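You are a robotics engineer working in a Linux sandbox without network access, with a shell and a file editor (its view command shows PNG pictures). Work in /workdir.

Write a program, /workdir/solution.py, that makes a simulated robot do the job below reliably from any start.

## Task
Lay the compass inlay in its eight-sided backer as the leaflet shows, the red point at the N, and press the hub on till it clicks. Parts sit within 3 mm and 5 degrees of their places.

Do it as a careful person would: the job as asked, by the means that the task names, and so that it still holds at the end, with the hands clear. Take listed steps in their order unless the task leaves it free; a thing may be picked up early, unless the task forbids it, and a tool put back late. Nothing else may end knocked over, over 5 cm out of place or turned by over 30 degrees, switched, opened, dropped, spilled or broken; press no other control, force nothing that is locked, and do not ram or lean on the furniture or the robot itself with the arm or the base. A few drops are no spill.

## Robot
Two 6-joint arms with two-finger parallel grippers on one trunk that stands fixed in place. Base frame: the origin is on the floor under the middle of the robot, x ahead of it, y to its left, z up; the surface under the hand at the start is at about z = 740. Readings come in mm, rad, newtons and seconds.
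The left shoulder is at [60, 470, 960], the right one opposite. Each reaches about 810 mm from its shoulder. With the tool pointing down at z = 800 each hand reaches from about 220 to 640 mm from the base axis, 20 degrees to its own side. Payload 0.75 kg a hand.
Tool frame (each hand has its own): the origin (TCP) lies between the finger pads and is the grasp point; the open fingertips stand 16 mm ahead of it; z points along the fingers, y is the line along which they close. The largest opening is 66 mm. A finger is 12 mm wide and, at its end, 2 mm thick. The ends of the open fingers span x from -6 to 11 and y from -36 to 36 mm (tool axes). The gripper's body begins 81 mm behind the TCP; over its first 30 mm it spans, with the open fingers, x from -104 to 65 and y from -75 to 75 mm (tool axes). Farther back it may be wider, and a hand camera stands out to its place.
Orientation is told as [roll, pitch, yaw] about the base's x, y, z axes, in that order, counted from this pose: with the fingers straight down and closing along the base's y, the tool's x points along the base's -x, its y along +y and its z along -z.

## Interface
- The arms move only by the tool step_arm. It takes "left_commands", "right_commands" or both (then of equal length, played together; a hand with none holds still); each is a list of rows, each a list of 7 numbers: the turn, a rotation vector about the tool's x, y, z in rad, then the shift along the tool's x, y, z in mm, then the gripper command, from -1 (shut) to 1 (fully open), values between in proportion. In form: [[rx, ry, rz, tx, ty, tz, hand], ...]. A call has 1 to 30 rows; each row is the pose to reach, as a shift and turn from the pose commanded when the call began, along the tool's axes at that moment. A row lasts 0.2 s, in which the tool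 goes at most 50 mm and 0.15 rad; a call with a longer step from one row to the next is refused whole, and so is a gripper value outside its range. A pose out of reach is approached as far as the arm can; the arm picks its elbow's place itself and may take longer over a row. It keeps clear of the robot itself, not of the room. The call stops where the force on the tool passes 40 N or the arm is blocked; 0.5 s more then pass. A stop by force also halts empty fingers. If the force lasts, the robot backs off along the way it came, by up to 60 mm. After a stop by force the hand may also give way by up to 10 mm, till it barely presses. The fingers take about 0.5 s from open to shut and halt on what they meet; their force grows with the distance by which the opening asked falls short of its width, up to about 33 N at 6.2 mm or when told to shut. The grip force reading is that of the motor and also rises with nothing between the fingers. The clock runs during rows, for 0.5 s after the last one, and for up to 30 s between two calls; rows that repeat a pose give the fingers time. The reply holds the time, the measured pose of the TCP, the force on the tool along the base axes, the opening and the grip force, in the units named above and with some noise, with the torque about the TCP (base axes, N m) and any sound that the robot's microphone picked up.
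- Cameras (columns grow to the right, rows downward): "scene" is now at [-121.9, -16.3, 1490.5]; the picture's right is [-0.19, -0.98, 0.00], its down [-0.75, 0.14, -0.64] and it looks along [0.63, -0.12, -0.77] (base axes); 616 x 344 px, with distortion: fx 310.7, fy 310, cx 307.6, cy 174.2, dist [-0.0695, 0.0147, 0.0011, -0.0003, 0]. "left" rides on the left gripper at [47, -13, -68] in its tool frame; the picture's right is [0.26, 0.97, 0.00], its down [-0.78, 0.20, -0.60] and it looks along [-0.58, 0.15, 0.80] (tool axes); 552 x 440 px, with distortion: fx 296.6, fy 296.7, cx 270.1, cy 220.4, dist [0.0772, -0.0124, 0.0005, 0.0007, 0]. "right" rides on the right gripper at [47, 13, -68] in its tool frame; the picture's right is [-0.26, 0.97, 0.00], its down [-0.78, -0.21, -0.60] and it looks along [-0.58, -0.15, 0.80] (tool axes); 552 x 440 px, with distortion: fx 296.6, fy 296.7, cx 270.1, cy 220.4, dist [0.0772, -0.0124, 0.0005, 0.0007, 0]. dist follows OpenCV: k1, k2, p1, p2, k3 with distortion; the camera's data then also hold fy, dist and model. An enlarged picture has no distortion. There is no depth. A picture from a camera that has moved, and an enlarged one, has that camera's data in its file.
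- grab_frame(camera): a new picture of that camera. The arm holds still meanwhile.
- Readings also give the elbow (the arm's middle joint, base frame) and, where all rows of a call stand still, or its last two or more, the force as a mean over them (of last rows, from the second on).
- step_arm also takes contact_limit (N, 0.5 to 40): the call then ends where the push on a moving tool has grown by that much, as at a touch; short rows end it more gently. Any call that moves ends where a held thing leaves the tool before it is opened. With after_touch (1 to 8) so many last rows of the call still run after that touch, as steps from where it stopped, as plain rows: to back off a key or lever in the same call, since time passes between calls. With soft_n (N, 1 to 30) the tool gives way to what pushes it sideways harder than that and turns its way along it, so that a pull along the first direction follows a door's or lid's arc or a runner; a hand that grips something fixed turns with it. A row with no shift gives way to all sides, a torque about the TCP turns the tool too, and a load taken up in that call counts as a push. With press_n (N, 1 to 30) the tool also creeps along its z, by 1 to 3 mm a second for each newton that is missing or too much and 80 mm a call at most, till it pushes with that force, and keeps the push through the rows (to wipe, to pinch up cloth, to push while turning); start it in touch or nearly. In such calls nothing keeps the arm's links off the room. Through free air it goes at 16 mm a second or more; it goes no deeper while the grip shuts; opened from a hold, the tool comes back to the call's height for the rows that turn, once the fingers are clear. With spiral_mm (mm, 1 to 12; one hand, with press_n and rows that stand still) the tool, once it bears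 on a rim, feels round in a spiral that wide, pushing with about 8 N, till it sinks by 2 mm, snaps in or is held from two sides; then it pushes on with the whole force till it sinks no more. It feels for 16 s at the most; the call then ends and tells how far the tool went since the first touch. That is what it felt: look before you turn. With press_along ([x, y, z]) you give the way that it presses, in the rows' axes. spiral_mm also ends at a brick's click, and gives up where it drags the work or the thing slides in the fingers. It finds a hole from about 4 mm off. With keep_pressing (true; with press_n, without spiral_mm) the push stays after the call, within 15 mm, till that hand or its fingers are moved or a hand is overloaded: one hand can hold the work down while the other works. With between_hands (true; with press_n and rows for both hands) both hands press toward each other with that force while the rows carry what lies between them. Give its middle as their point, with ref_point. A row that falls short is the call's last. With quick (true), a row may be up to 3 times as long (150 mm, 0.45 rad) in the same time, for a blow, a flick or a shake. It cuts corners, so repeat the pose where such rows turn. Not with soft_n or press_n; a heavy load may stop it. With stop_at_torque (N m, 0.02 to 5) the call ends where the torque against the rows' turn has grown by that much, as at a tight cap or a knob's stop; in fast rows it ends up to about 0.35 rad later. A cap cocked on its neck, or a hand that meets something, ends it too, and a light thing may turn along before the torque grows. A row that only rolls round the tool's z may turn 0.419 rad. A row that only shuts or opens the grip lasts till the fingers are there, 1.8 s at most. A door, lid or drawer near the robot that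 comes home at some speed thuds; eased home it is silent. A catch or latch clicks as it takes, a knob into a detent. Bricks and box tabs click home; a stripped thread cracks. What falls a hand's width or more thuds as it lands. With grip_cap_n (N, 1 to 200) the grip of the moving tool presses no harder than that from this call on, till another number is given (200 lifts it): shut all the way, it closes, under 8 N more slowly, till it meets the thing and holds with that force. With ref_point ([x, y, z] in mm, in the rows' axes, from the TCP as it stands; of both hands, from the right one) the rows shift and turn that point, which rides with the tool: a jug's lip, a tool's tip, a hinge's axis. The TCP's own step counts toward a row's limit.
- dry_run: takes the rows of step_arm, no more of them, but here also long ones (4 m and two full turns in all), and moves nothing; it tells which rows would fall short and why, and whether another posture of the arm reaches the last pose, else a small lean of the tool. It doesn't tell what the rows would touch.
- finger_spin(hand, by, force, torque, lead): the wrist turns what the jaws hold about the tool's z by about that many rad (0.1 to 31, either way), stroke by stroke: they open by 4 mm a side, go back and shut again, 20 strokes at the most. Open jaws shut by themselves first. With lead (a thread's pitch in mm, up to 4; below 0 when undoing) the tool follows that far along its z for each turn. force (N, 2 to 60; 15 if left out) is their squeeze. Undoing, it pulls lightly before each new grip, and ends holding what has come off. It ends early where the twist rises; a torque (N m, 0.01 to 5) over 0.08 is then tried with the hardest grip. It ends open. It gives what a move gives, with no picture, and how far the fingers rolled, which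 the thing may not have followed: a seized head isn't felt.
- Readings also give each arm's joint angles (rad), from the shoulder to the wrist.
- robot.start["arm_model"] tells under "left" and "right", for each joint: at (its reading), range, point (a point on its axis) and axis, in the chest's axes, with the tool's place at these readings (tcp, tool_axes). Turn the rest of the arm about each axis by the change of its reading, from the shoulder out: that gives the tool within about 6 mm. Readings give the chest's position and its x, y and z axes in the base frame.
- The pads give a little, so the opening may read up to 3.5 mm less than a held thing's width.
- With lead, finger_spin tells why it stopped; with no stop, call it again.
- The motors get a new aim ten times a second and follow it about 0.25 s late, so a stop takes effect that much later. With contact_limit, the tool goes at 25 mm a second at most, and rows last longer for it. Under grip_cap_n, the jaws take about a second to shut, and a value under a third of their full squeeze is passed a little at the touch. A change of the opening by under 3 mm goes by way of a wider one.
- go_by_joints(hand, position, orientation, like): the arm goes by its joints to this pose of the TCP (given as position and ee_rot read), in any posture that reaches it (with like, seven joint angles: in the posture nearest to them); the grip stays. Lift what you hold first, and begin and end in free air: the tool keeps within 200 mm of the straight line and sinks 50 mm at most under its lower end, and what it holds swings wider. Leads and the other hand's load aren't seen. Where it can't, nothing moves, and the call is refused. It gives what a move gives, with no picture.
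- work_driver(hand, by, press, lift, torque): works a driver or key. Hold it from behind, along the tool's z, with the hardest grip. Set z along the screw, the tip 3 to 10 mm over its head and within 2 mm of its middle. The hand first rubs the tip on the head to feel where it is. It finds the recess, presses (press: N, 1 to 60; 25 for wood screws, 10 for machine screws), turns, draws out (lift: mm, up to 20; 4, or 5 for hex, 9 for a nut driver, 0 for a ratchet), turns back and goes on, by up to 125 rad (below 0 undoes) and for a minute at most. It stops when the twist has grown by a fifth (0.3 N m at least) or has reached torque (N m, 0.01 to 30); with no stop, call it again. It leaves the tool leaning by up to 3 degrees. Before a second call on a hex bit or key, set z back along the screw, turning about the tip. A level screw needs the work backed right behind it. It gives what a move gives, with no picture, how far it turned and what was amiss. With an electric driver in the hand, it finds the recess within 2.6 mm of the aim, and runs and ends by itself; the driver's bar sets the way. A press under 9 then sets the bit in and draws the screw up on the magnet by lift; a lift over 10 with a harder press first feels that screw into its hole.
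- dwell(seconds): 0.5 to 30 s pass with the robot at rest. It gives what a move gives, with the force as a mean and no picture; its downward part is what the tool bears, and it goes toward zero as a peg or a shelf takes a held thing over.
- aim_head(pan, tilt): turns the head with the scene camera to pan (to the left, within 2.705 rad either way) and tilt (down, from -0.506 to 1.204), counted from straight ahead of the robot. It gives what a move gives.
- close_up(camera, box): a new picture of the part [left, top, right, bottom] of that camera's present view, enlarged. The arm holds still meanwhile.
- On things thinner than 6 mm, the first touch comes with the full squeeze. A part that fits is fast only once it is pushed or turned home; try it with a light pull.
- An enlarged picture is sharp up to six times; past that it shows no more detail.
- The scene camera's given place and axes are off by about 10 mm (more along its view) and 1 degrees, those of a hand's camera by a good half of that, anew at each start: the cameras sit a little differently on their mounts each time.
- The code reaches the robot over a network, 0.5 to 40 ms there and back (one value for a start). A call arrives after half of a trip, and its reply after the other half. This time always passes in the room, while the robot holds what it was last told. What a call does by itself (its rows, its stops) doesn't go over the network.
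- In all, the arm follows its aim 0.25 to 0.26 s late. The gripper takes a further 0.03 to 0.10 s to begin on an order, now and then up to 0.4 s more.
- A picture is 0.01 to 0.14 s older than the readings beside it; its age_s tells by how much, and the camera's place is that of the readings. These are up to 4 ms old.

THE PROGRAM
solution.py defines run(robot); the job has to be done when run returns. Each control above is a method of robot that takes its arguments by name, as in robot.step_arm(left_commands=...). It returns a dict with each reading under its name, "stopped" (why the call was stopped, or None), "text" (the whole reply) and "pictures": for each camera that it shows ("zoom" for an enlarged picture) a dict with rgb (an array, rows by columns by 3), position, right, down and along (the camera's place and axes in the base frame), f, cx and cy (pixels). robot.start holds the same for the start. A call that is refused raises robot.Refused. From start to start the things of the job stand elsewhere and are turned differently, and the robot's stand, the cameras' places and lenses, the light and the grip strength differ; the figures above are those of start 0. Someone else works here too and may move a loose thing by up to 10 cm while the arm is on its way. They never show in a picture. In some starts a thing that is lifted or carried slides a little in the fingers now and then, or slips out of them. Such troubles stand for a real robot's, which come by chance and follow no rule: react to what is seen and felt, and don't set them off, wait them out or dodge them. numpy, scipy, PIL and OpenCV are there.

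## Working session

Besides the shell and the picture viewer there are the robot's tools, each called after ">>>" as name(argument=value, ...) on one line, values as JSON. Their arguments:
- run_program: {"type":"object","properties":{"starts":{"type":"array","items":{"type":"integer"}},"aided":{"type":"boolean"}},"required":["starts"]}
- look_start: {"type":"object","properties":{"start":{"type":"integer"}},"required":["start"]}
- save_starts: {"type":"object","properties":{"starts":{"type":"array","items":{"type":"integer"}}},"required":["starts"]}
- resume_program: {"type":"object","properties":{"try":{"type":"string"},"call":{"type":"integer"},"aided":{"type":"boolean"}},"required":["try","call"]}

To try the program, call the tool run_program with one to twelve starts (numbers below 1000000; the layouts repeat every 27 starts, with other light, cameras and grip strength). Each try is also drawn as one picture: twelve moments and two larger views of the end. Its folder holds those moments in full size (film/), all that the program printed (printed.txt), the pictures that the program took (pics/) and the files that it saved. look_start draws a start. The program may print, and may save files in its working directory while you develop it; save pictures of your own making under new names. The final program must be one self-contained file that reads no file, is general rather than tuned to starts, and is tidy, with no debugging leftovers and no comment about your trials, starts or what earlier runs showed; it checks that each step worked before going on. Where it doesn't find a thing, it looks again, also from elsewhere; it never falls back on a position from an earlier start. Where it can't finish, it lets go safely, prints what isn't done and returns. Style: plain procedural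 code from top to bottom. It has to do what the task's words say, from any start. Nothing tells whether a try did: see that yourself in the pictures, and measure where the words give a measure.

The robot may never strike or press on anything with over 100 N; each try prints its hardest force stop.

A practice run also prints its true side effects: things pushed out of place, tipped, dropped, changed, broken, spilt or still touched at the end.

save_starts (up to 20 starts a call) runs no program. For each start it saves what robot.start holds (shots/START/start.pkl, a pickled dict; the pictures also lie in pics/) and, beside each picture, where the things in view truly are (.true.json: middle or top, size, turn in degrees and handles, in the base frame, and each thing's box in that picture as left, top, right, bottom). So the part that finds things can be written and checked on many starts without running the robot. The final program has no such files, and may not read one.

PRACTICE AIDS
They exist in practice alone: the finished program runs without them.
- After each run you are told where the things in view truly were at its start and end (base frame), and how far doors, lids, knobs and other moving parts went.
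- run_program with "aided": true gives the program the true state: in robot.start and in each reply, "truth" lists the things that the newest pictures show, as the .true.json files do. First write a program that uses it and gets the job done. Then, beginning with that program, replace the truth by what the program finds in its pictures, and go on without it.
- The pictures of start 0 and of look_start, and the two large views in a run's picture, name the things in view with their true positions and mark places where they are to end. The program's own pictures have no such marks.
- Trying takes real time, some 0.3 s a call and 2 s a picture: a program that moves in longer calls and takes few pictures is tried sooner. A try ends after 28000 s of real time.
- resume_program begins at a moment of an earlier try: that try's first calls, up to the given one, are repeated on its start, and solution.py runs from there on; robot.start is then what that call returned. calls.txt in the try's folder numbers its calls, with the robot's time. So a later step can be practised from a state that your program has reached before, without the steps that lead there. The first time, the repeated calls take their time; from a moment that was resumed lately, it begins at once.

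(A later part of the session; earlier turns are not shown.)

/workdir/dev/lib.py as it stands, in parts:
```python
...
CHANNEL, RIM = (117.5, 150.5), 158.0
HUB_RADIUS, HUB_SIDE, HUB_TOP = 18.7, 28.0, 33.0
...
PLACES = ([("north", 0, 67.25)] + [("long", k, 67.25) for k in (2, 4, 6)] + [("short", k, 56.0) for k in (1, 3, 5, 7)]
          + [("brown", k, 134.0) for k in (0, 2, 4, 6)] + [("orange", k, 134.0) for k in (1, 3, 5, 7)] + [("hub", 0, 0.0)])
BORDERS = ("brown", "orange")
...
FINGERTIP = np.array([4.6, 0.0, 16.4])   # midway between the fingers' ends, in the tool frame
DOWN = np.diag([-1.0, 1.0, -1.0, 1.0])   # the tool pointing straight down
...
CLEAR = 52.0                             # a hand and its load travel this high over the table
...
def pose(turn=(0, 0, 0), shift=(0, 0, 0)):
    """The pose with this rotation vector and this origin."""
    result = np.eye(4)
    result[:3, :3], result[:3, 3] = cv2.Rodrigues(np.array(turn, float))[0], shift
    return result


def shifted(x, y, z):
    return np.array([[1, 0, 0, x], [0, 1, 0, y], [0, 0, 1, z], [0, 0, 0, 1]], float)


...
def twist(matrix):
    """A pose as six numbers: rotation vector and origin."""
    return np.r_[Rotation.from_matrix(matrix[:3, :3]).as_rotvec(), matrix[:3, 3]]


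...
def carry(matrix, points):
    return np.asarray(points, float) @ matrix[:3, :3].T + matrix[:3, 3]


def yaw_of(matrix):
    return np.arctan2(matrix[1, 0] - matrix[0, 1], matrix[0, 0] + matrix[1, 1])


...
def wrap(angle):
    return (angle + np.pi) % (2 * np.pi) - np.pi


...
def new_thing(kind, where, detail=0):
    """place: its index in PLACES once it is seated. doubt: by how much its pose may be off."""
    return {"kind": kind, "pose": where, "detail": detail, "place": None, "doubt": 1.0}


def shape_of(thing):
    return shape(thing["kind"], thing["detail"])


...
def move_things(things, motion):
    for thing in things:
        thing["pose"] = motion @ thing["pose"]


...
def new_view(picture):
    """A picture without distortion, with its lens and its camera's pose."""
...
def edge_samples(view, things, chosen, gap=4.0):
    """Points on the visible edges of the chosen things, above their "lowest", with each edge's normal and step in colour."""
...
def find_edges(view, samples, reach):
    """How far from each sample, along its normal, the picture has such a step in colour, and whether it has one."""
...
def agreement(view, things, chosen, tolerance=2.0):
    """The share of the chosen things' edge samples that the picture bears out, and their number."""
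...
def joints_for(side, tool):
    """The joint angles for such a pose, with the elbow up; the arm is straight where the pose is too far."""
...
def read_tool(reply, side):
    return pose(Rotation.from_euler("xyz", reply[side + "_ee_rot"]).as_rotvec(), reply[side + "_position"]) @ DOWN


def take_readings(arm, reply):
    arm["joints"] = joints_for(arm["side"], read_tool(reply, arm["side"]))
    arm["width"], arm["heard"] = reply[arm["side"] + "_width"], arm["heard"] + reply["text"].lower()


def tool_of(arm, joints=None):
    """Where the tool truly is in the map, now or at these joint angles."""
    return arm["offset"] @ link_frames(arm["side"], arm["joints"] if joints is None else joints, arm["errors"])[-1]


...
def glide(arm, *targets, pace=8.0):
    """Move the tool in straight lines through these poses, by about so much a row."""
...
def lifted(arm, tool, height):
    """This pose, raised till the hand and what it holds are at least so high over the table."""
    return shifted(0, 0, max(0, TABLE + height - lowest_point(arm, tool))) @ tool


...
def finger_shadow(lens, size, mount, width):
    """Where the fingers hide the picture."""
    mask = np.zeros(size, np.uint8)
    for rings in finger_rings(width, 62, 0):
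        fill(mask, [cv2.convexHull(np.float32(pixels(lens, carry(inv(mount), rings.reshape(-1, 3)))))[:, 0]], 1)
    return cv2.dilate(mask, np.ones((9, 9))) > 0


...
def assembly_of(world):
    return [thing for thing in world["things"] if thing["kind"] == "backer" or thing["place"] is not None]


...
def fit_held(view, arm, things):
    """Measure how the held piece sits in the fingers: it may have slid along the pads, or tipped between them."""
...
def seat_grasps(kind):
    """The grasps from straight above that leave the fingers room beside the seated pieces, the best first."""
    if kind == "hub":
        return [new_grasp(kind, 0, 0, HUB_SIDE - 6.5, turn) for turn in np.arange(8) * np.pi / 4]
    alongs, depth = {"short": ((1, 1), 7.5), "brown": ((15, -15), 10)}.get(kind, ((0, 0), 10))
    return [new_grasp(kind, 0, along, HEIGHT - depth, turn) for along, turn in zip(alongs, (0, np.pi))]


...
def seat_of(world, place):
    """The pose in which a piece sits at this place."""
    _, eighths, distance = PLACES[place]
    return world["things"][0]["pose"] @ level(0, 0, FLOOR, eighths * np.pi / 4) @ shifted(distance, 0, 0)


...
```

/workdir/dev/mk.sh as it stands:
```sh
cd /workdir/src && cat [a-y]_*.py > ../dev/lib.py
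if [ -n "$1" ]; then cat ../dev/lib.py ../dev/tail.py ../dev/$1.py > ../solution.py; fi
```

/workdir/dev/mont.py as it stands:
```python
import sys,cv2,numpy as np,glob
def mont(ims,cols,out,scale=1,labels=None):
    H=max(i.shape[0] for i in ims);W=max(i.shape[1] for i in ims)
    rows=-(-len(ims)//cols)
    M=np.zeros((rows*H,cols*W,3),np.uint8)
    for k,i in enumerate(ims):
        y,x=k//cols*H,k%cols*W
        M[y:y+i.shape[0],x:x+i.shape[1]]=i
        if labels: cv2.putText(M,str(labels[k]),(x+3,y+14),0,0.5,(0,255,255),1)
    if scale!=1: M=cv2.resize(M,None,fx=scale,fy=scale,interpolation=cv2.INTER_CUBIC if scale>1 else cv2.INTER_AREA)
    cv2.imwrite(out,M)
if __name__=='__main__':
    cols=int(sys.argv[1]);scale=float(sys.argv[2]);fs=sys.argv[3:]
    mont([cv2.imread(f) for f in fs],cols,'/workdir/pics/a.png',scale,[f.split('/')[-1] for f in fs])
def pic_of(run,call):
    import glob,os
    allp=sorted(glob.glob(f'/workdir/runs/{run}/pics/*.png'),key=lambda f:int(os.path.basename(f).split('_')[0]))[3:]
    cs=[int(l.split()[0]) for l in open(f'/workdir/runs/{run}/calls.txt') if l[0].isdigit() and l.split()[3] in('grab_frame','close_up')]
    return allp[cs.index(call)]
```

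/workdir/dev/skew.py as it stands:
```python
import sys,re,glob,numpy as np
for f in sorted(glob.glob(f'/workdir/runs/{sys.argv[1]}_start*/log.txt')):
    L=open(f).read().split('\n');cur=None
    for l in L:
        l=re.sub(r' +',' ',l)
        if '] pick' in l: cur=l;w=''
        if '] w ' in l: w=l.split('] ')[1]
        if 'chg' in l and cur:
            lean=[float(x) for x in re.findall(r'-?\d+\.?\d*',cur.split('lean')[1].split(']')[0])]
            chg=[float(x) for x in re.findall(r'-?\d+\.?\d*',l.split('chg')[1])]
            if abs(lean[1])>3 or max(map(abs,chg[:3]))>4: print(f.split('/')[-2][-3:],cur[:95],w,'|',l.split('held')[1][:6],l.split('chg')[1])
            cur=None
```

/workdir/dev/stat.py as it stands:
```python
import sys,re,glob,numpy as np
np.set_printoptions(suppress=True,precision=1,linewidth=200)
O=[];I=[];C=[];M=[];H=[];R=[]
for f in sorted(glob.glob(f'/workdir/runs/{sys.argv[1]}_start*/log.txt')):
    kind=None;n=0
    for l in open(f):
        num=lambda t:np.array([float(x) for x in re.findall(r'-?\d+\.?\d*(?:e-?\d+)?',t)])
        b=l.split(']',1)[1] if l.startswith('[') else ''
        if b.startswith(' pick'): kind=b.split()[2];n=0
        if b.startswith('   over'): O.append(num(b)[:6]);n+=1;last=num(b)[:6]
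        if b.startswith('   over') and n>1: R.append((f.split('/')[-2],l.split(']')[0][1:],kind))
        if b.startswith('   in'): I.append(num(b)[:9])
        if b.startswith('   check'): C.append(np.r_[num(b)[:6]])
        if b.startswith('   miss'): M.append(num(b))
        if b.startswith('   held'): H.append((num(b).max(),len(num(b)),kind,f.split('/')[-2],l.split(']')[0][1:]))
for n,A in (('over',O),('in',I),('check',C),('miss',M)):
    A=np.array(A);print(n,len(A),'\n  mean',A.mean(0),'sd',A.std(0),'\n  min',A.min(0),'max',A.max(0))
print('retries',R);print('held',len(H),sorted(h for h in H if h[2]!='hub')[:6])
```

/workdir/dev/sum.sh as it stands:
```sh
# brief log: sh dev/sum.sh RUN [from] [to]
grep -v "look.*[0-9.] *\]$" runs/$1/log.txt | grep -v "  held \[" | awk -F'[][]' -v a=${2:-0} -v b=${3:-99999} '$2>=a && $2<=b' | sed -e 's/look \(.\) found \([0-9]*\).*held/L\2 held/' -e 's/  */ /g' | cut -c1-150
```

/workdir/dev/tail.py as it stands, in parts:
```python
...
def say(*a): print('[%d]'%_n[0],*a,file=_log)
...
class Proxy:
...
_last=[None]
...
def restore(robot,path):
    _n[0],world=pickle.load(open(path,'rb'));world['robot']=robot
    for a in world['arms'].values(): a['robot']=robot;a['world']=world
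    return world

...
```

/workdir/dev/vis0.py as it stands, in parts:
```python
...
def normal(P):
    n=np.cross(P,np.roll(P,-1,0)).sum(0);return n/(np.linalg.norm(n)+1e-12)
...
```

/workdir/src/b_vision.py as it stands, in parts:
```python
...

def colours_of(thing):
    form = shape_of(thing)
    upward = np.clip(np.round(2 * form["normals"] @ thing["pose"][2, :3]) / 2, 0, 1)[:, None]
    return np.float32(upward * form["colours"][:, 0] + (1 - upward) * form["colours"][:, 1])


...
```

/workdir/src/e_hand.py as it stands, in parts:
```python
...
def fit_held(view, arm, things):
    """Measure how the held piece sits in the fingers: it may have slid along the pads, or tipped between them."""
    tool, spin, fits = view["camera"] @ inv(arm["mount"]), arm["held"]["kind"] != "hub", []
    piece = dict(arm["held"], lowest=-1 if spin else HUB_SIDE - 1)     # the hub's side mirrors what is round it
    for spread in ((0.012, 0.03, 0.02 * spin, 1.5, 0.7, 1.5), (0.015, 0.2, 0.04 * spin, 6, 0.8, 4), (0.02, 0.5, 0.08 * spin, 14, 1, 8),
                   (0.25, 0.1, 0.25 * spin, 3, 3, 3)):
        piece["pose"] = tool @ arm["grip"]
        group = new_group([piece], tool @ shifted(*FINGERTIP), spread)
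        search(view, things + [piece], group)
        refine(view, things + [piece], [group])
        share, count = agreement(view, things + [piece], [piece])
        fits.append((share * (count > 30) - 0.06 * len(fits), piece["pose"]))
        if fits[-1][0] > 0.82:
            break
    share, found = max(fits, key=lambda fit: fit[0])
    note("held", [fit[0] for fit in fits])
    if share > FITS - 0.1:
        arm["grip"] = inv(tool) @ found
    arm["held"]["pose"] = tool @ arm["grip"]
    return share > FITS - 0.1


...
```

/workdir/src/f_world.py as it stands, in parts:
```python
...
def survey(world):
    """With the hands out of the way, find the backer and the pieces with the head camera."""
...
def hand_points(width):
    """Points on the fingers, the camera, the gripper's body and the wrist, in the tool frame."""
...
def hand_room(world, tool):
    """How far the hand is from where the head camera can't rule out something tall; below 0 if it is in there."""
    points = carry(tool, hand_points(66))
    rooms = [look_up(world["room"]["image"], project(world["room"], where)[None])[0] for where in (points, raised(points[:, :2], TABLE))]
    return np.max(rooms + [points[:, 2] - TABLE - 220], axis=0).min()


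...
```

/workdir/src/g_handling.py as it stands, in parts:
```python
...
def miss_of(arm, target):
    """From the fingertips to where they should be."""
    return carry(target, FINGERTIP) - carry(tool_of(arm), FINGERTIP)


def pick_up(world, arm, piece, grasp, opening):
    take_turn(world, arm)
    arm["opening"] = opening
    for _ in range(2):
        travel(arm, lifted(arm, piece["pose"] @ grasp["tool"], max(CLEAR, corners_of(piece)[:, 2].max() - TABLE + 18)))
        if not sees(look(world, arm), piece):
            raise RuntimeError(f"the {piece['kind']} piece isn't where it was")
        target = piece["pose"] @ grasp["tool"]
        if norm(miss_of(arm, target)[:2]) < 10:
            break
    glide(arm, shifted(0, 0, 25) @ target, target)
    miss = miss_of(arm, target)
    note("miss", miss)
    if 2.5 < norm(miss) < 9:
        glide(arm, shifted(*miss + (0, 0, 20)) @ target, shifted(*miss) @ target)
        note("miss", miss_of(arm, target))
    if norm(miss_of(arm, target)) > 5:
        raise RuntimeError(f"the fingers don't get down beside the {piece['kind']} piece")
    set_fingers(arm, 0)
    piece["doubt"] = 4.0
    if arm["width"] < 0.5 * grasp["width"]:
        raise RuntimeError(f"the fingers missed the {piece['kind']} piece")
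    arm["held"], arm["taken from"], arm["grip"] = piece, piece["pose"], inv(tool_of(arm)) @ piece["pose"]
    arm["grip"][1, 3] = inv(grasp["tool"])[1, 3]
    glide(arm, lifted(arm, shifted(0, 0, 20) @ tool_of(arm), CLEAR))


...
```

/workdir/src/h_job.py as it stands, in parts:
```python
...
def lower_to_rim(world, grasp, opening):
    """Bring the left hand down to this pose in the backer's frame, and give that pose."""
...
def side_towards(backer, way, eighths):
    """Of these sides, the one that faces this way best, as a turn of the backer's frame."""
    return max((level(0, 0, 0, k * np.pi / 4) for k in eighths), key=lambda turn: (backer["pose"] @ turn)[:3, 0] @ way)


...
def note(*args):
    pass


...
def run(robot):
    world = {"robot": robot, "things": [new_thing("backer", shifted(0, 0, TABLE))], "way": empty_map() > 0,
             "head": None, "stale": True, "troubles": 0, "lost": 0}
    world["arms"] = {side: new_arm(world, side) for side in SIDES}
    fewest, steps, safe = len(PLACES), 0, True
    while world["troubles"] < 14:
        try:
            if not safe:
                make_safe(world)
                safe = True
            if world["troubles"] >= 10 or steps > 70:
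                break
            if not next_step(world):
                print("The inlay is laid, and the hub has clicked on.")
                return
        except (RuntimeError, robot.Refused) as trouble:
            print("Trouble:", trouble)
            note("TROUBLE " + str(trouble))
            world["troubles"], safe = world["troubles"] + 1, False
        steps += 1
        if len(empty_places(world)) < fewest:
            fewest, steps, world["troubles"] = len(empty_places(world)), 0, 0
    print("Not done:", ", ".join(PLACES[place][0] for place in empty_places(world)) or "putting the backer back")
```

```bash
cd /workdir && head -3 runs/022_start17/log.txt | cut -c1-400; cat runs/022_start17/calls.txt; sh dev/sum.sh 022_start11 | grep -A8 "checkpoint 17" | cut -c1-170; python3 dev/stat.py 022; python3 dev/skew.py 022; ls runs/022_start11/film; grep -h -B3 "don't get down" runs/022_start16/log.txt | cut -c1-150
```

```text
[1] Traceback (most recent call last):
  File "solution.py", line 1667, in run
    try: _run(Proxy(robot))
1 0.8 s step_arm
[578] == checkpoint 17 1241s
[590] survey 18 backer [400 197 0 -1] missing [] strays [] 1252s
[595] REPLY step_arm stopped in row 6 (left hand): the force on the tool passed its limit at 53 N (the readings are from after the stop); the commande
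[595] !! TROUBLE stopped in row 6 (left hand): the force on the tool passed its limit at 53 N (the readings are from after the stop); the commanded po
[609] survey 18 backer [400 197 0 -1] missing [] strays [] 1272s
[614] REPLY step_arm stopped in row 6 (left hand): the force on the tool passed its limit at 54 N (the readings are from after the stop); the commande
[614] !! TROUBLE stopped in row 6 (left hand): the force on the tool passed its limit at 54 N (the readings are from after the stop); the commanded po
[628] survey 18 backer [400 196 0 -1] missing [] strays [] 1295s
[633] REPLY step_arm stopped in row 6 (left hand): the force on the tool passed its limit at 50 N (the readings are from after the stop); the commande
over 95 
  mean [ 0.   2.7 -0.  -1.   0.1 11.7] sd [0.2 6.4 0.1 5.7 1.1 1.5] 
  min [-0.5 -6.8 -0.4 -7.8 -4.1  8.1] max [ 0.5  9.6  0.3  9.   4.  14.3]
in 100 
  mean [-0.   0.  -0.   0.2 -0.2 -0.  -2.9  2.4  9.3] sd [0.3 0.2 0.3 1.3 1.3 2.2 3.9 3.5 6.3] 
  min [ -1.3  -0.6  -0.6  -2.2  -5.2  -2.3 -14.2  -3.7   0.6] max [ 0.8  0.7  0.9  5.7  3.4  8.4  3.5 14.  24.7]
check 85 
  mean [ -0.1  -0.7   0.    0.1   0.9 307.2] sd [ 0.4  0.5  0.3  0.6  0.1 60.3] 
  min [ -0.7  -2.   -1.   -1.2   0.7 119. ] max [  1.1   0.5   0.7   1.6   1.  438. ]
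miss 177 
  mean [ 0.3 -0.1 -0. ] sd [1.  0.8 1.3] 
  min [-3.6 -3.  -4.7] max [2.7 1.8 4.1]
retries [('022_start11', '419', 'orange'), ('022_start11', '423', 'orange'), ('022_start11', '427', 'orange'), ('022_start11', '431', 'orange'), ('022_start11', '469', 'orange'), ('022_start11', '473', 'orange'), ('022_start18', '510', 'orange'), ('022_start18', '514', 'orange'), ('022_start18', '518', 'orange'), ('022_start18', '522', 'orange')]
held 170 [(np.float64(0.3), 4, 'long', '022_start5', '223'), (np.float64(0.7), 4, 'brown', '022_start18', '373'), (np.float64(0.7), 4, 'orange', '022_start18', '509'), (np.float64(0.7), 4, 'orange', '022_start18', '513'), (np.float64(0.8), 1, 'long', '022_start16', '183'), (np.float64(0.8), 1, 'long', '022_start5', '186')]
t11 [188] pick l long [ 757 405 0 -141] lean [28. 10.6] at [3. 0. 9.6] open 46.0 w 22.8 of 23.9 |  True   [ 3.3 1.5 -5. -2.4 0.6 0.5]
t11 [452] pick l orange [305 -2 0 45] lean [-0. -0.] at [ 0. 0. 11.6] open 54.0 w 30.8 of 31.8 |  True   [ 5.4 -0.5 1.8 -1.2 -1. 3. ]
t16 [204] pick l long [744 425 0 86] lean [-0. 24.] at [ 3. 0. 11.6] open 41.0 w 23.5 of 23.9 |  True   [-17.6 1.9 6.4 -2.2 -3.3 -2.2]
t16 [381] pick r brown [ 438 -472 0 103] lean [ 0. -6.] at [0. 0. 7.8] open 54.0 w 31.6 of 31.8 |  True   [ 0.3 -0.6 -0.5 0.2 -0.6 0.4]
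rt5 [216] pick l long [744 355 0 -99] lean [-42. -8.9] at [ 3. 0. 11.6] open 66.0 w 17.2 of 23.9 |  False  [ 0. -0. 0. 0. -0. 0.]
rt8 [141] pick l long [600 514 0 -7] lean [ 0. 18.] at [-8. 0. 10.5] open 46.0 w 29.2 of 29.1 |  True   [ 6.9 -0.6 -3.1 -0.9 0.1 -1.4]
00_0s.png
01_64s.png
02_120s.png
03_256s.png
04_369s.png
05_577s.png
06_798s.png
07_988s.png
08_1227s.png
09_1476s.png
10_1571s.png
11_1668s.png
[421]   look r found 2  off [ 0.1 -0.   0. ] [-0.2 -0.   0.2]
[422]   miss [2.7 0.6 3. ]
[423]   miss [-2.7 -0.9 -4.7]
[423] !! TROUBLE the fingers don't get down beside the orange piece
```

```bash
cd /workdir && grep -E "^\[(41[0-9]|42[0-9]|43[0-6]|46[0-9]|47[0-8])\]" runs/022_start11/log.txt | grep -E "pick|over|  in |chg|check" | sed -e 's/look \(.\) found \([0-9]*\).*held/L\2 held/' -e 's/  */ /g' | cut -c1-120; echo; grep -E "^\[(50[0-9]|51[0-9]|52[0-9])\]" runs/022_start18/log.txt | grep -E "pick|over|  in |chg|check" | sed -e 's/look \(.\) found \([0-9]*\).*held/L\2 held/' -e 's/  */ /g' | cut -c1-120; python3 dev/mont.py 3 0.8 runs/022_start11/dbg/04{14,18,64}.jpg runs/022_start18/dbg/05{05,09,13}.jpg
```

```text
[414] L1 held True w 30.8 chg [ 3.2 -0.8 1.2 -0.8 -1.2 1.5]
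[415] over [ 0.1 -6.3 -0.1 6. 0.4 10.7] F [0.6, 0.4, 1.1]
[416] in [-0.4 0.1 0.2 -1.5 -2.9 1.9] F [-9.1, 3.4, 12.8]
[418] L1 held True w 30.8 chg [ 4.9 -0.9 1. -0.2 0.4 1.4]
[419] over [-0. -6.2 -0.2 6.5 -0. 12.1] F [-1.0, 0.5, 5.9]
[420] in [-0.9 -0.5 -0.1 0.5 -5.1 8.4] F [-14.2, 6.1, 22.7]
[422] L1 held True w 31.2 chg [ 4.6 -0.8 -0.3 0.4 0.5 -0.8]
[423] over [-0.1 -6.3 -0.2 7. 1.8 10.9] F [-0.3, 1.2, 5.9]
[424] in [-1.3 -0.6 -0.2 2. -5.2 8.4] F [-9.2, 4.5, 19.9]
[426] L1 held True w 30.8 chg [ 3.2 0.1 -1. 0.4 1.1 -1.4]
[427] over [ 0.3 -6.4 -0.3 7. -1.4 9.5] F [0.5, -1.5, 1.1]
[428] in [-0.3 0.1 0.5 -0.3 -3.6 1.4] F [-9.4, 1.8, 11.8]
[430] L1 held True w 30.8 chg [ 1.3 0.4 -0.3 0.1 0.3 -0.7]
[431] over [ 0.1 -6.4 -0.2 7. 4. 9. ] F [-0.1, 0.2, 0.9]
[432] in [-0.5 -0. 0.4 -0.6 -1.1 0.6] F [-5.4, 1.4, 10.7]
[436] check 0.15 -0.76 [0. 0.8] [ 0.9 347. ]
[436] == checkpoint 13 967s
[436] pick r orange [ 406 -393 0 95] lean [ 0. -0.] at [0. 0. 9.6] open 54.0
[464] L1 held True w 30.8 chg [ 5.4 -0.5 1.8 -1.2 -1. 3. ]
[465] over [ 0.1 -6.3 -0.2 6.8 -0.4 11.4] F [-0.3, 0.3, 6.4]
[466] in [-0.1 0.7 0.8 -2.1 -1.6 2.2] F [-4.8, 2.6, 22.5]
[468] L1 held True w 30.8 chg [ 4.5 -0.5 0.3 0.4 0.2 -0.1]
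[469] over [-0. -6.6 -0.1 8.2 -0.7 10.7] F [0.8, 0.7, 6.6]
[470] in [-0.2 0.6 0.9 -1.3 -2.4 1.4] F [-3.4, 3.0, 21.4]
[472] L1 held True w 31.0 chg [ 1.4 -0.4 -1.1 0.9 1. -1.9]
[473] over [ 0. -6.7 -0.1 8.6 1.8 9.9] F [0.3, -0.4, 1.1]
[474] in [-0.1 0.4 0.4 -0.6 -1.6 -1. ] F [-1.1, 1.9, 12.5]
[478] check 0.14 -0.11 [0. 1.] [ 0.9 335. ]
[478] == checkpoint 14 1063s
[478] pick r orange [ 687 -271 0 79] lean [-21. 0.] at [0. 0. 7.8] open 54.0

[505] L1 held True w 30.6 chg [-2.1 0.5 0.3 1.2 -1.2 3.9]
[506] over [-0.1 -6.4 -0. 7.4 -0. 9.4] F [0.0, -1.1, 1.0]
[507] in [ 0.5 -0.4 -0.6 4.3 2.7 8. ] F [-9.4, 11.9, 23.4]
[509] L1 held True w 30.6 chg [-1.4 -0.2 -0. 0.1 -2.2 0.6]
[510] over [-0.2 -6.3 -0.2 6.2 -0.4 10. ] F [0.5, -0.7, 0.9]
[511] in [ 0.7 -0.6 -0.6 5.6 1.5 8.2] F [-10.1, 14.0, 24.7]
[513] L1 held True w 30.9 chg [-2.1 -0.3 0.3 -0.2 1.3 -0.2]
[514] over [-0.1 -6.3 0.1 6.6 -2.8 8.8] F [-0.3, -0.3, 3.4]
[515] in [ 0.8 -0.4 -0.4 4. 2. 7.9] F [-6.9, 8.9, 22.2]
[517] L1 held True w 31.0 chg [-2.1 0.4 -0.1 0.1 -0.6 0.3]
[518] over [-0.1 -6.1 -0. 6.7 1.5 9.8] F [0.0, -0.3, 0.5]
[519] in [ 0.5 -0.2 -0.1 5.7 3.4 7.9] F [-10.2, 12.5, 23.3]
[521] L1 held True w 30.9 chg [-0.1 -0.4 -0.7 -1.3 1.2 -2. ]
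[522] over [-0. -6.2 0.2 6.6 -4.1 9.3] F [0.6, -1.4, 1.3]
[523] in [ 0.3 -0.1 -0. -0.7 -0.8 -0.1] F [-2.2, 5.0, 8.7]
[527] check 0.81 -1.39 [ 0. -0.7] [ 0.9 335. ]
[527] == checkpoint 15 1230s
[527] pick r orange [ 766 -422 0 -76] lean [42. 0.] at [ -0. -18. 6.9] open 54.0
```

View /workdir/pics/a.png

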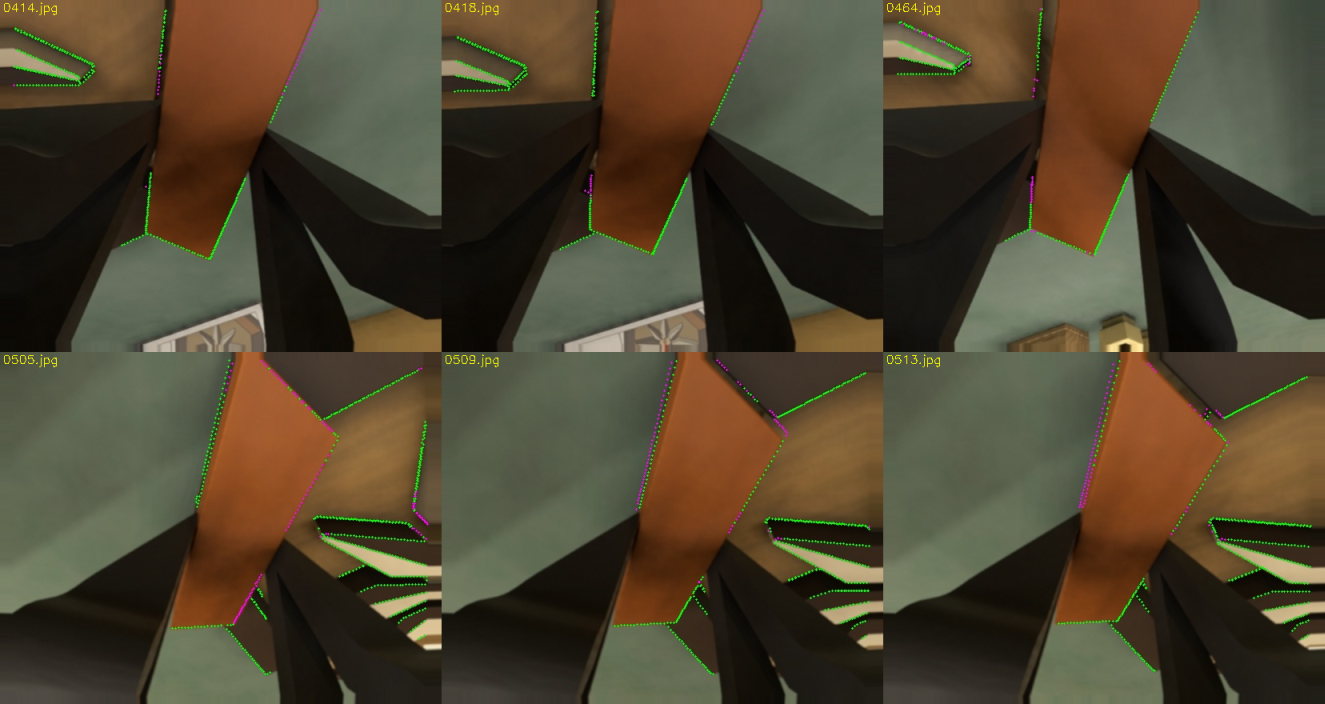

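```bash
cd /workdir && cat > dev/chg.py <<'E'
import sys,re,glob,numpy as np,collections
np.set_printoptions(suppress=True,precision=1,linewidth=200)
D=collections.defaultdict(list)
for r in sys.argv[1:]:
  for f in sorted(glob.glob(f'/workdir/runs/{r}_start*/log.txt')):
    L=[re.sub(r' +',' ',l) for l in open(f).read().split('\n')];cur=None
    for i,l in enumerate(L):
        if '] pick' in l: cur=l
        if 'chg' in l and cur:
            lean=[float(x) for x in re.findall(r'-?\d+\.?\d*',cur.split('lean')[1].split(']')[0])]
            chg=np.array([float(x) for x in re.findall(r'-?\d+\.?\d*',l.split('chg')[1])])
            kind=cur.split()[3];where='seat' if 'over' in L[i+1] else 'table'
            if abs(lean[1])<3 and kind!='hub':
                D[kind if kind!='north' else 'long',where].append(chg)
                if abs(chg[:3]).max()>2.5 or abs(chg[3:]).max()>2.5: print(f.split('/')[-2],l.split()[0],kind,where,lean,chg,L[i-1].split('held')[1])
            cur=None
for k in sorted(D):
    A=np.array(D[k]);m=np.median(A,0);print(k,len(A),m,1.48*np.median(abs(A-m),0))
E
python3 dev/chg.py 021 022
```

```text
021_start2 [546] orange seat [-0.0, 0.0] [ 1.3 -0.  -0.1  0.1 -1.  -4.5]  [1.]
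021_start6 [56] short table [0.0, 0.0] [-0.2  6.   0.1 -2.8 -0.  -5.8]  [0.9]
021_start6 [67] short table [-0.0, -0.0] [-0.1  6.8 -0.1 -2.8 -0.  -5.3]  [0.9]
022_start11 [65] short table [0.0, 0.0] [ 0.2  3.1  0.3 -0.2  0.   0.4]  [0.9]
022_start11 [414] orange seat [0.0, -0.0] [ 3.2 -0.8  1.2 -0.8 -1.2  1.5]  [1.]
022_start11 [464] orange seat [-0.0, -0.0] [ 5.4 -0.5  1.8 -1.2 -1.   3. ]  [0.9]
022_start16 [492] orange seat [-0.0, 0.0] [ 0.4 -0.   0.2 -0.4  0.  -3. ]  [0.9]
022_start18 [505] orange seat [0.0, 0.0] [-2.1  0.5  0.3  1.2 -1.2  3.9]  [1.]
022_start5 [237] long seat [0.0, -0.0] [-0.7 -3.   0.3 -6.7 -0.4 -0.3]  [1.]
022_start5 [252] short seat [0.0, 0.0] [-0.2 -0.2  0.5 -3.1 -0.1  0.7]  [0.9]
022_start8 [592] orange seat [-0.0, 0.0] [ 0.4  0.   0.5 -0.1 -0.3 -3.1]  [1.]
('brown', 'seat') 40 [ 0.1 -0.1  0.  -0.1 -0.3 -0.8] [0.1 0.1 0.3 0.3 0.6 0.2]
('brown', 'table') 38 [ 0.   0.   0.   0.1 -0.5 -0.6] [0.1 0.1 0.1 0.1 0.7 0.4]
('long', 'seat') 43 [-0.7 -0.3  0.   0.2 -0.1 -0.2] [0.3 0.6 0.1 0.3 0.1 0.4]
('long', 'table') 26 [-0.2 -0.3  0.   0.2  0.   0. ] [0.3 0.3 0.3 0.6 0.1 0.4]
('orange', 'seat') 40 [ 0.1 -0.2  0.1  0.1 -0.4 -0.5] [0.5 0.2 0.2 0.1 1.  0.5]
('orange', 'table') 40 [-0.1 -0.1  0.   0.1 -0.4 -0.5] [0.1 0.1 0.1 0.1 0.6 0.4]
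('short', 'seat') 40 [-0.2  0.3  0.  -0.1  0.  -0.1] [0.4 0.4 0.3 0.4 0.1 0.5]
('short', 'table') 35 [-0.2  0.4  0.  -0.1  0.  -0.1] [0.1 0.4 0.3 0.3 0.1 0.3]
```

```bash
cd /workdir && cat > dev/t_held.py <<'E'
import sys,pickle,json,glob,re,os
sys.path.insert(0,'/workdir/dev')
from lib import *
import lib
from mont import mont,pic_of
from multiprocessing import Pool
cv2.setNumThreads(1)
np.set_printoptions(suppress=True,precision=1,linewidth=200)
def load(f):
    d=json.load(open(f[:-4]+'.json'));d['rgb']=cv2.imread(f)[:,:,::-1].copy();return d
fits=[]
lib.note=lambda *a:fits.append(np.round(a[1],2))
cases=[]
for f in sorted(glob.glob('runs/02[12]_start*/log.txt')):
    run=f.split('/')[1];L=open(f).read().split('\n');ck=0;first=True
    for i,l in enumerate(L):
        if '== checkpoint' in l: ck=int(l.split()[3]);first=True
        if 'chg' in l and 'over' in L[i+1] and ck>0 and first:
            first=False;cases.append((run,int(l.split(']')[0][1:]),ck,float(l.split(' w ')[1].split()[0])))
def one(case):
    run,c,ck,width=case;s=int(run.split('start')[1]);rng=np.random.default_rng(c)
    n,w=pickle.load(open(f'runs/{run}/ck/{ck}.pkl','rb'))
    st=pickle.load(open(f'shots/{s}/start.pkl','rb'))
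    nominal=inv(read_tool(st,'left'))@new_view(st['pictures']['left'])['camera']
    view=new_view(load(pic_of(run,c)));arm=w['arms']['left'];arm['world']=w
    arm['joints']=joints_for('left',view['camera']@inv(nominal));arm['offset']=np.eye(4);arm['width']=width
    view['camera']=tool_of(arm)@arm['mount']
    view["blind"] |= finger_shadow(view["lens"], view["blind"].shape, arm["mount"], arm["width"])
    kind=PLACES[ck][0];arm['held']=new_thing(kind,np.eye(4));things=assembly_of(w)
    g=inv(min(seat_grasps(kind),key=lambda g:abs(wrap(yaw_of(seat_of(w,ck)@g['tool']@DOWN)-yaw_of(tool_of(arm)@DOWN))))['tool'])
    out=[]
    for k in range(3):
        slip=np.eye(4) if k==0 else shifted(*FINGERTIP)@pose((0,rng.normal(0,0.04)*(k==2),0),(rng.uniform(-8,8),0,rng.normal(0,1.5)*(k==2)))@shifted(*-FINGERTIP)
        arm['grip']=slip@g
        ok=fit_held(view,arm,things)
        if k==0: base=arm['grip'];t=twist(inv(g)@base)
        else: t=twist(inv(base)@arm['grip'])
        out.append((ok,np.r_[np.degrees(t[:3]),t[3:]],fits[-1]))
    return kind,case,out
if __name__=='__main__':
    sel=[c for i,c in enumerate(cases) if PLACES[c[2]][0]=='orange' or i%3==0]
    R=Pool(2).map(one,sel)
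    for kind in ('long','short','brown','orange','hub'):
        for k in range(3):
            A=np.array([o[k][1] for kk,c,o in R if kk==kind])
            print(kind,k,len(A),'ok',sum(o[k][0] for kk,c,o in R if kk==kind),'rms',np.sqrt((A**2).mean(0)),'max',abs(A).max(0))
E
sh dev/mk.sh; time OMP_NUM_THREADS=1 python3 dev/t_held.py
```

```text
long 0 11 ok 11 rms [0.9 1.1 0.2 2.4 0.2 1.3] max [1.3 3.1 0.4 7.1 0.5 2.8]
long 1 11 ok 11 rms [0.1 0.1 0.  0.1 0.  0.1] max [0.3 0.3 0.1 0.1 0.1 0.1]
long 2 11 ok 11 rms [0.1 0.4 0.1 0.1 0.  0.2] max [0.3 1.1 0.3 0.2 0.1 0.5]
short 0 13 ok 13 rms [0.4 0.6 0.3 0.9 0.2 0.8] max [0.8 1.3 0.5 1.4 0.5 1.7]
short 1 13 ok 13 rms [0.1 0.4 0.1 0.1 0.  0.1] max [0.4 1.2 0.1 0.3 0.1 0.2]
short 2 13 ok 13 rms [0.2 0.7 0.1 0.2 0.  0.2] max [0.4 1.5 0.2 0.4 0.1 0.5]
brown 0 14 ok 14 rms [0.5 0.3 0.4 0.2 1.2 1. ] max [1.1 1.  0.6 0.4 2.6 1.7]
brown 1 14 ok 14 rms [0.3 0.1 0.1 0.1 0.3 0.1] max [0.7 0.3 0.3 0.1 0.6 0.2]
brown 2 14 ok 14 rms [0.3 0.2 0.1 0.1 2.2 0.2] max [0.7 0.3 0.3 0.2 6.6 0.4]
orange 0 40 ok 40 rms [1.1 0.3 0.5 0.4 1.3 1.8] max [5.3 0.8 1.9 1.3 2.6 4.4]
orange 1 40 ok 40 rms [0.6 0.2 0.2 0.2 0.9 0.3] max [2.2 0.7 0.9 0.7 3.6 1.3]
orange 2 40 ok 40 rms [1.3 0.2 0.5 0.3 1.7 0.8] max [5.7 0.6 1.9 1.3 7.9 3.7]
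hub 0 3 ok 3 rms [0.4 0.6 0.  1.3 0.1 1.2] max [0.6 0.7 0.  2.1 0.1 1.9]
hub 1 3 ok 3 rms [0.1 1.2 0.  1.4 0.2 1.1] max [0.1 1.9 0.  2.2 0.3 1.8]
hub 2 3 ok 3 rms [0.1 0.7 0.  0.6 0.1 0.5] max [0.1 1.1 0.  0.9 0.1 0.8]
real	0m38.415s
user	1m10.111s
sys	0m3.151s
```

```bash
cd /workdir && python3 - <<'E'
p='src/e_hand.py';s=open(p).read()
a=s.index('    for spread in ((0.012, 0.03');b=s.index('        piece["pose"] = tool @ arm["grip"]')
s=s[:a]+'''    for spread in ((0.005, 0.007, 0.007 * spin, 4, 0.4, 0.5), (0.008, 0.04, 0.015 * spin, 6, 0.5, 2), (0.015, 0.2, 0.04 * spin, 8, 0.8, 4),
                   (0.02, 0.5, 0.08 * spin, 14, 1, 8), (0.25, 0.1, 0.25 * spin, 3, 3, 3)):
'''+s[b:]
open(p,'w').write(s)
E
sh dev/mk.sh; time OMP_NUM_THREADS=1 python3 dev/t_held.py
```

```text
long 0 11 ok 11 rms [0.4 0.3 0.3 2.5 0.2 1. ] max [0.7 0.5 0.7 7.6 0.3 2. ]
long 1 11 ok 11 rms [0. 0. 0. 0. 0. 0.] max [0.  0.1 0.  0.  0.  0.1]
long 2 11 ok 11 rms [0.2 1.8 0.4 0.4 0.1 0.7] max [0.6 3.4 0.7 0.7 0.3 1.4]
short 0 13 ok 13 rms [0.2 0.2 0.3 0.8 0.2 0.6] max [0.3 0.3 0.6 1.4 0.4 1.2]
short 1 13 ok 13 rms [0. 0. 0. 0. 0. 0.] max [0.  0.1 0.  0.  0.  0. ]
short 2 13 ok 13 rms [0.1 1.2 0.2 0.4 0.1 0.8] max [0.2 2.8 0.3 0.7 0.4 2.6]
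brown 0 14 ok 14 rms [0.3 0.1 0.3 0.3 1.2 0.9] max [0.6 0.3 0.6 0.5 2.8 1.5]
brown 1 14 ok 14 rms [0.1 0.  0.1 0.1 0.2 0.3] max [0.4 0.1 0.2 0.4 0.9 1. ]
brown 2 14 ok 14 rms [1.7 0.1 0.4 0.1 1.2 0.8] max [4.3 0.2 1.5 0.3 3.3 3. ]
orange 0 40 ok 40 rms [0.4 0.1 0.2 0.3 1.1 1.5] max [2.  0.5 0.6 1.1 2.3 4.2]
orange 1 40 ok 40 rms [0.2 0.  0.1 0.1 0.2 0.3] max [1.1 0.1 0.5 0.7 1.  1.6]
orange 2 40 ok 40 rms [1.2 0.1 0.4 0.2 1.4 0.6] max [3.7 0.3 1.4 0.8 3.8 1.9]
hub 0 3 ok 3 rms [0.1 0.4 0.  1.4 0.1 0.9] max [0.1 0.7 0.  2.4 0.1 1.5]
hub 1 3 ok 3 rms [0.  0.1 0.  0.1 0.  0.1] max [0.  0.1 0.  0.1 0.1 0.1]
hub 2 3 ok 3 rms [0.1 1.5 0.  1.4 0.1 1.1] max [0.1 1.7 0.  1.7 0.2 1.3]
real	0m42.215s
user	1m18.455s
sys	0m3.524s
```

```bash
cd /workdir && python3 - <<'E'
s=open('dev/t_held.py').read()
s=s.replace("        out.append((ok,","""        if k==0 and len(sys.argv)>1:
            im=np.clip(view['image'],0,255).astype(np.uint8)[:,:,::-1].copy();im=cv2.resize(im[:360,130:430],None,fx=1.5,fy=1.5,interpolation=cv2.INTER_CUBIC)
            sm,_=edge_samples(view,things+[arm['held']],[arm['held']]);off,real=find_edges(view,sm,3)
            for x,o in zip(sm['at'],real&(abs(off)<1)): cv2.circle(im,tuple(np.round((x-(130,0))*1.5+.25).astype(int)),1,(0,255,0) if o else (255,0,255),-1)
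            cv2.imwrite(f'/tmp/h_{run}_{c}.png',im)
        out.append((ok,""")
s+='''    bad=[(c,o) for kk,c,o in R if kk=='orange' and (abs(o[0][1][5])>2.4 or abs(o[0][1][0])>1)]
    for c,o in bad: print(c,o[0])
    if len(sys.argv)>1: mont([cv2.imread(f'/tmp/h_{c[0]}_{c[1]}.png') for c,o in bad[:6]],3,'/workdir/pics/a.png',0.9)
'''
open('dev/t_held.py','w').write(s)
E
OMP_NUM_THREADS=1 python3 dev/t_held.py x | grep -v rms
```

```text
('022_start18', 472, 13, 30.8) (np.True_, array([-0.2,  0.2, -0. ,  0.3,  0.1,  4.2]), array([0.9]))
('022_start18', 505, 14, 30.6) (np.True_, array([-2. ,  0.4,  0.6,  1.1, -0.4,  4.1]), array([0.7, 0.9]))
('022_start8', 592, 15, 31.0) (np.True_, array([-0.3,  0.3,  0.2, -0.4,  0.3, -3.6]), array([1.]))
```

View /workdir/pics/a.png

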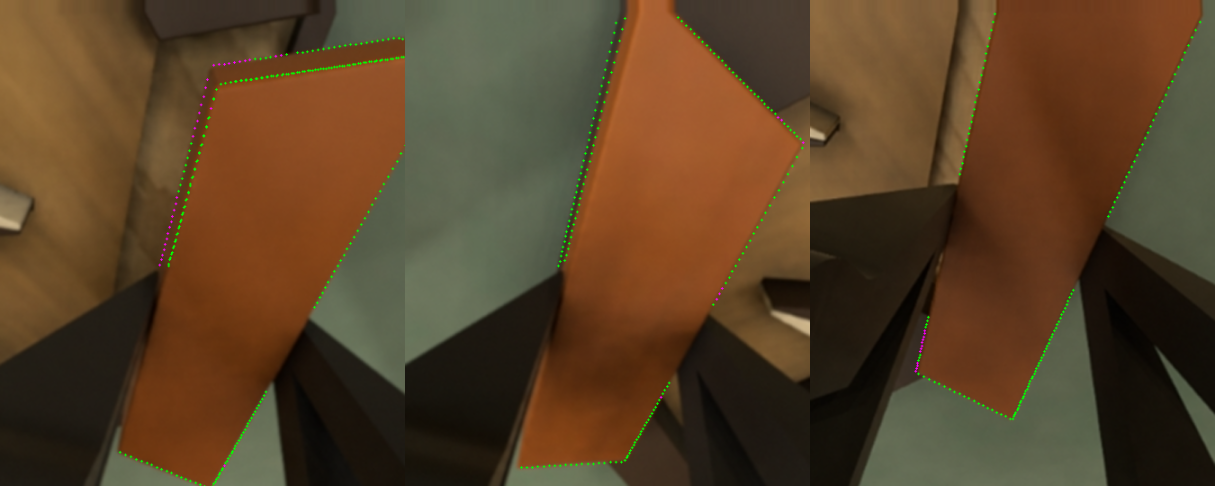

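```bash
cd /workdir && python3 - <<'E'
p='src/b_vision.py';s=open(p).read()
s=s.replace('''def colours_of(thing):
    form = shape_of(thing)
    upward = np.clip(np.round(2 * form["normals"] @ thing["pose"][2, :3]) / 2, 0, 1)[:, None]
''','''def colours_of(thing):
    """Each face's colour. A "plain" thing is taken to look the same all over, so that only its outline counts."""
    form = shape_of(thing)
    upward = 0.8 if thing.get("plain") else np.clip(np.round(2 * form["normals"] @ thing["pose"][2, :3]) / 2, 0, 1)[:, None]
''')
open(p,'w').write(s)
p='src/e_hand.py';s=open(p).read()
s=s.replace('''    tool, spin, fits = view["camera"] @ inv(arm["mount"]), arm["held"]["kind"] != "hub", []
    piece = dict(arm["held"], lowest=-1 if spin else HUB_SIDE - 1)     # the hub's side mirrors what is round it
''','''    tool, spin, fits = view["camera"] @ inv(arm["mount"]), arm["held"]["kind"] != "hub", []
    # The hub's side mirrors what is round it, and a border piece's side may be as bright as its top.
    piece = dict(arm["held"], lowest=-1 if spin else HUB_SIDE - 1, plain=arm["held"]["kind"] in BORDERS)
''')
open(p,'w').write(s)
E
sed -i "s/things+\[arm\['held'\]\],\[arm\['held'\]\])/things+[hp:=dict(arm['held'],plain=True)],[hp])/; s/kk=='orange' and/kk in BORDERS and/" dev/t_held.py
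sh dev/mk.sh; OMP_NUM_THREADS=1 python3 dev/t_held.py x | grep -E "brown|orange|start"
```

```text
brown 0 14 ok 14 rms [0.3 0.1 0.3 0.2 1.2 0.9] max [0.6 0.3 0.6 0.4 2.8 1.5]
brown 1 14 ok 14 rms [0.  0.1 0.  0.1 0.2 0.2] max [0.1 0.2 0.  0.2 0.7 0.6]
brown 2 14 ok 14 rms [1.8 0.1 0.5 0.2 1.3 0.9] max [4.3 0.4 1.4 0.5 3.4 3. ]
orange 0 40 ok 40 rms [0.3 0.1 0.2 0.2 1.1 1.4] max [0.6 0.5 0.5 0.6 2.4 4.2]
orange 1 40 ok 40 rms [0.1 0.  0.  0.  0.1 0.1] max [0.3 0.1 0.1 0.3 0.5 0.5]
orange 2 40 ok 40 rms [1.3 0.2 0.4 0.2 1.4 0.6] max [3.7 0.6 1.4 1.  3.7 1.7]
('022_start18', 472, 13, 30.8) (np.True_, array([-0.3,  0.2, -0.2,  0.3,  0.2,  4.2]), array([0.9]))
('022_start8', 592, 15, 31.0) (np.True_, array([-0.2,  0.3,  0.3, -0.4,  0.3, -3.5]), array([1.]))
```

```bash
cd /workdir && sed -i 's/share, count = agreement(view, things + \[piece\], \[piece\])\n        fits.append((share \* (count/X/' src/e_hand.py && python3 - <<'E'
p='src/e_hand.py';s=open(p).read()
s=s.replace('''        share, count = agreement(view, things + [piece], [piece])
        fits.append((share * (count > 30) - 0.06 * len(fits), piece["pose"]))''','''        share, count = agreement(view, things + [piece], [piece], 1.0)
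        fits.append((share * (count > 30) - 0.06 * len(fits), piece["pose"]))''')
open(p,'w').write(s)
s=open('dev/t_held.py').read()
s+='''    for kind in ('long','short','brown','orange','hub'): print(kind,np.sort([o[0][2][0] for kk,c,o in R if kk==kind])*100)
'''
open('dev/t_held.py','w').write(s)
E
sh dev/mk.sh; OMP_NUM_THREADS=1 python3 dev/t_held.py | grep -v "^[a-z]* 1 "
```

```text
long 0 11 ok 11 rms [0.4 0.3 0.3 2.5 0.2 1. ] max [0.7 0.5 0.7 7.6 0.4 2. ]
long 2 11 ok 11 rms [0.2 1.2 0.3 0.3 0.1 0.5] max [0.4 3.1 0.7 0.6 0.3 1.4]
short 0 13 ok 13 rms [0.2 0.2 0.3 0.8 0.2 0.6] max [0.3 0.3 0.6 1.4 0.3 1.2]
short 2 13 ok 13 rms [0.1 1.2 0.2 0.4 0.1 0.8] max [0.2 2.8 0.3 0.7 0.4 2.4]
brown 0 14 ok 14 rms [0.3 0.2 0.3 0.2 1.2 0.9] max [0.6 0.7 0.6 0.4 2.8 1.5]
brown 2 14 ok 14 rms [1.2 0.2 0.3 0.1 0.8 0.9] max [3.9 0.8 0.9 0.3 1.7 3. ]
orange 0 40 ok 40 rms [0.3 0.1 0.2 0.2 1.1 1.4] max [0.6 0.5 0.5 0.7 2.4 4.2]
orange 2 40 ok 40 rms [0.7 0.2 0.3 0.2 1.  0.5] max [2.1 0.6 0.8 1.  3.5 1.7]
hub 0 3 ok 3 rms [0.1 0.4 0.  1.4 0.1 0.9] max [0.1 0.7 0.  2.4 0.1 1.5]
hub 2 3 ok 3 rms [0.1 1.5 0.  1.4 0.2 1.1] max [0.1 1.7 0.  1.8 0.3 1.3]
('022_start18', 472, 13, 30.8) (np.True_, array([-0.3,  0.2, -0.2,  0.2,  0.2,  4.2]), array([0.9]))
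('022_start8', 592, 15, 31.0) (np.True_, array([-0.3,  0.3,  0.3, -0.4,  0.3, -3.6]), array([0.9]))
long [77. 81. 82. 85. 87. 87. 87. 88. 91. 93. 96.]
short [78. 79. 79. 80. 82. 82. 83. 84. 85. 85. 86. 86. 88.]
brown [ 80.  81.  85.  96.  96.  97.  98.  98.  99.  99.  99.  99. 100. 100.]
orange [ 81.  84.  86.  86.  87.  87.  89.  90.  90.  91.  92.  93.  94.  95.  95.  96.  97.  97.  98.  98.  98.  98.  98.  99.  99.  99.  99.  99.  99.  99.  99.  99.  99.  99.  99.  99.  99.  99. 100.
 100.]
hub [75. 77. 79.]
```

```bash
cd /workdir && python3 - <<'E'
p='src/f_world.py';s=open(p).read()
s=s.replace('''    points = carry(tool, hand_points(66))
    rooms =''','''    points = carry(tool, hand_points(66))
    if world["room"] is None:
        return 100
    rooms =''')
open(p,'w').write(s)
p='src/h_job.py';s=open(p).read()
s=s.replace('"head": None, "stale"','"head": None, "room": None, "stale"')
open(p,'w').write(s)
p='src/g_handling.py';s=open(p).read()
s=s.replace('''    if 2.5 < norm(miss) < 9:
        glide(arm, shifted(*miss + (0, 0, 20)) @ target, shifted(*miss) @ target)
        note("miss", miss_of(arm, target))
    if norm(miss_of(arm, target)) > 5:
''','''    if -9 < miss[2] < -2:
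        glide(arm, shifted(0, 0, miss[2]) @ target)
        note("miss", miss_of(arm, target))
    if abs(miss_of(arm, target) - (0, 0, 1)).max() > 6:
''')
open(p,'w').write(s)
E
cat > dev/main_push.py <<'E'
def run(robot):
    robot=Proxy(robot);world=restore(robot,'/workdir/runs/022_start11/ck/17.pkl')
    arm,backer=world['arms']['left'],world['things'][0]
    take_readings(arm,robot.start);say('text',robot.start['text'][:60])
    survey(world)
    for up,lean in ((0,-0.07),(0.6,-0.07),(1.2,-0.07)):
        way=np.r_[world['home']-backer['pose'][:2,3],0]
        side = side_towards(backer, way, range(8));ahead=(backer["pose"] @ side)[:3,0]
        target = lower_to_rim(world, side @ pose((0, lean, 0), (-RIM - 12, 0, 8)) @ DOWN @ shifted(*-FINGERTIP), 66)
        say('up',up)
        for d in range(6,46,3):
            glide(arm,shifted(*(ahead*d+(0,0,up*max(0,d-11))))@target,pace=3)
            F=np.array(_last[0]['left_wrist_force']);m=-miss_of(arm,target)
            say(d,'moved %.1f up %.1f'%(m@ahead,m[2]),'F ahead %.1f z %.1f'%(F@ahead,F[2]))
            if norm(F)>30 or m[2]>7: break
        glide(arm,shifted(*(ahead*(m@ahead-14)))@target);glide(arm, lifted(arm, tool_of(arm), CLEAR))
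        move_things(assembly_of(world),shifted(*ahead*max(0,m@ahead-10)));backer['doubt']=4
E
sh dev/mk.sh main_push
```

```text
(no output)
```

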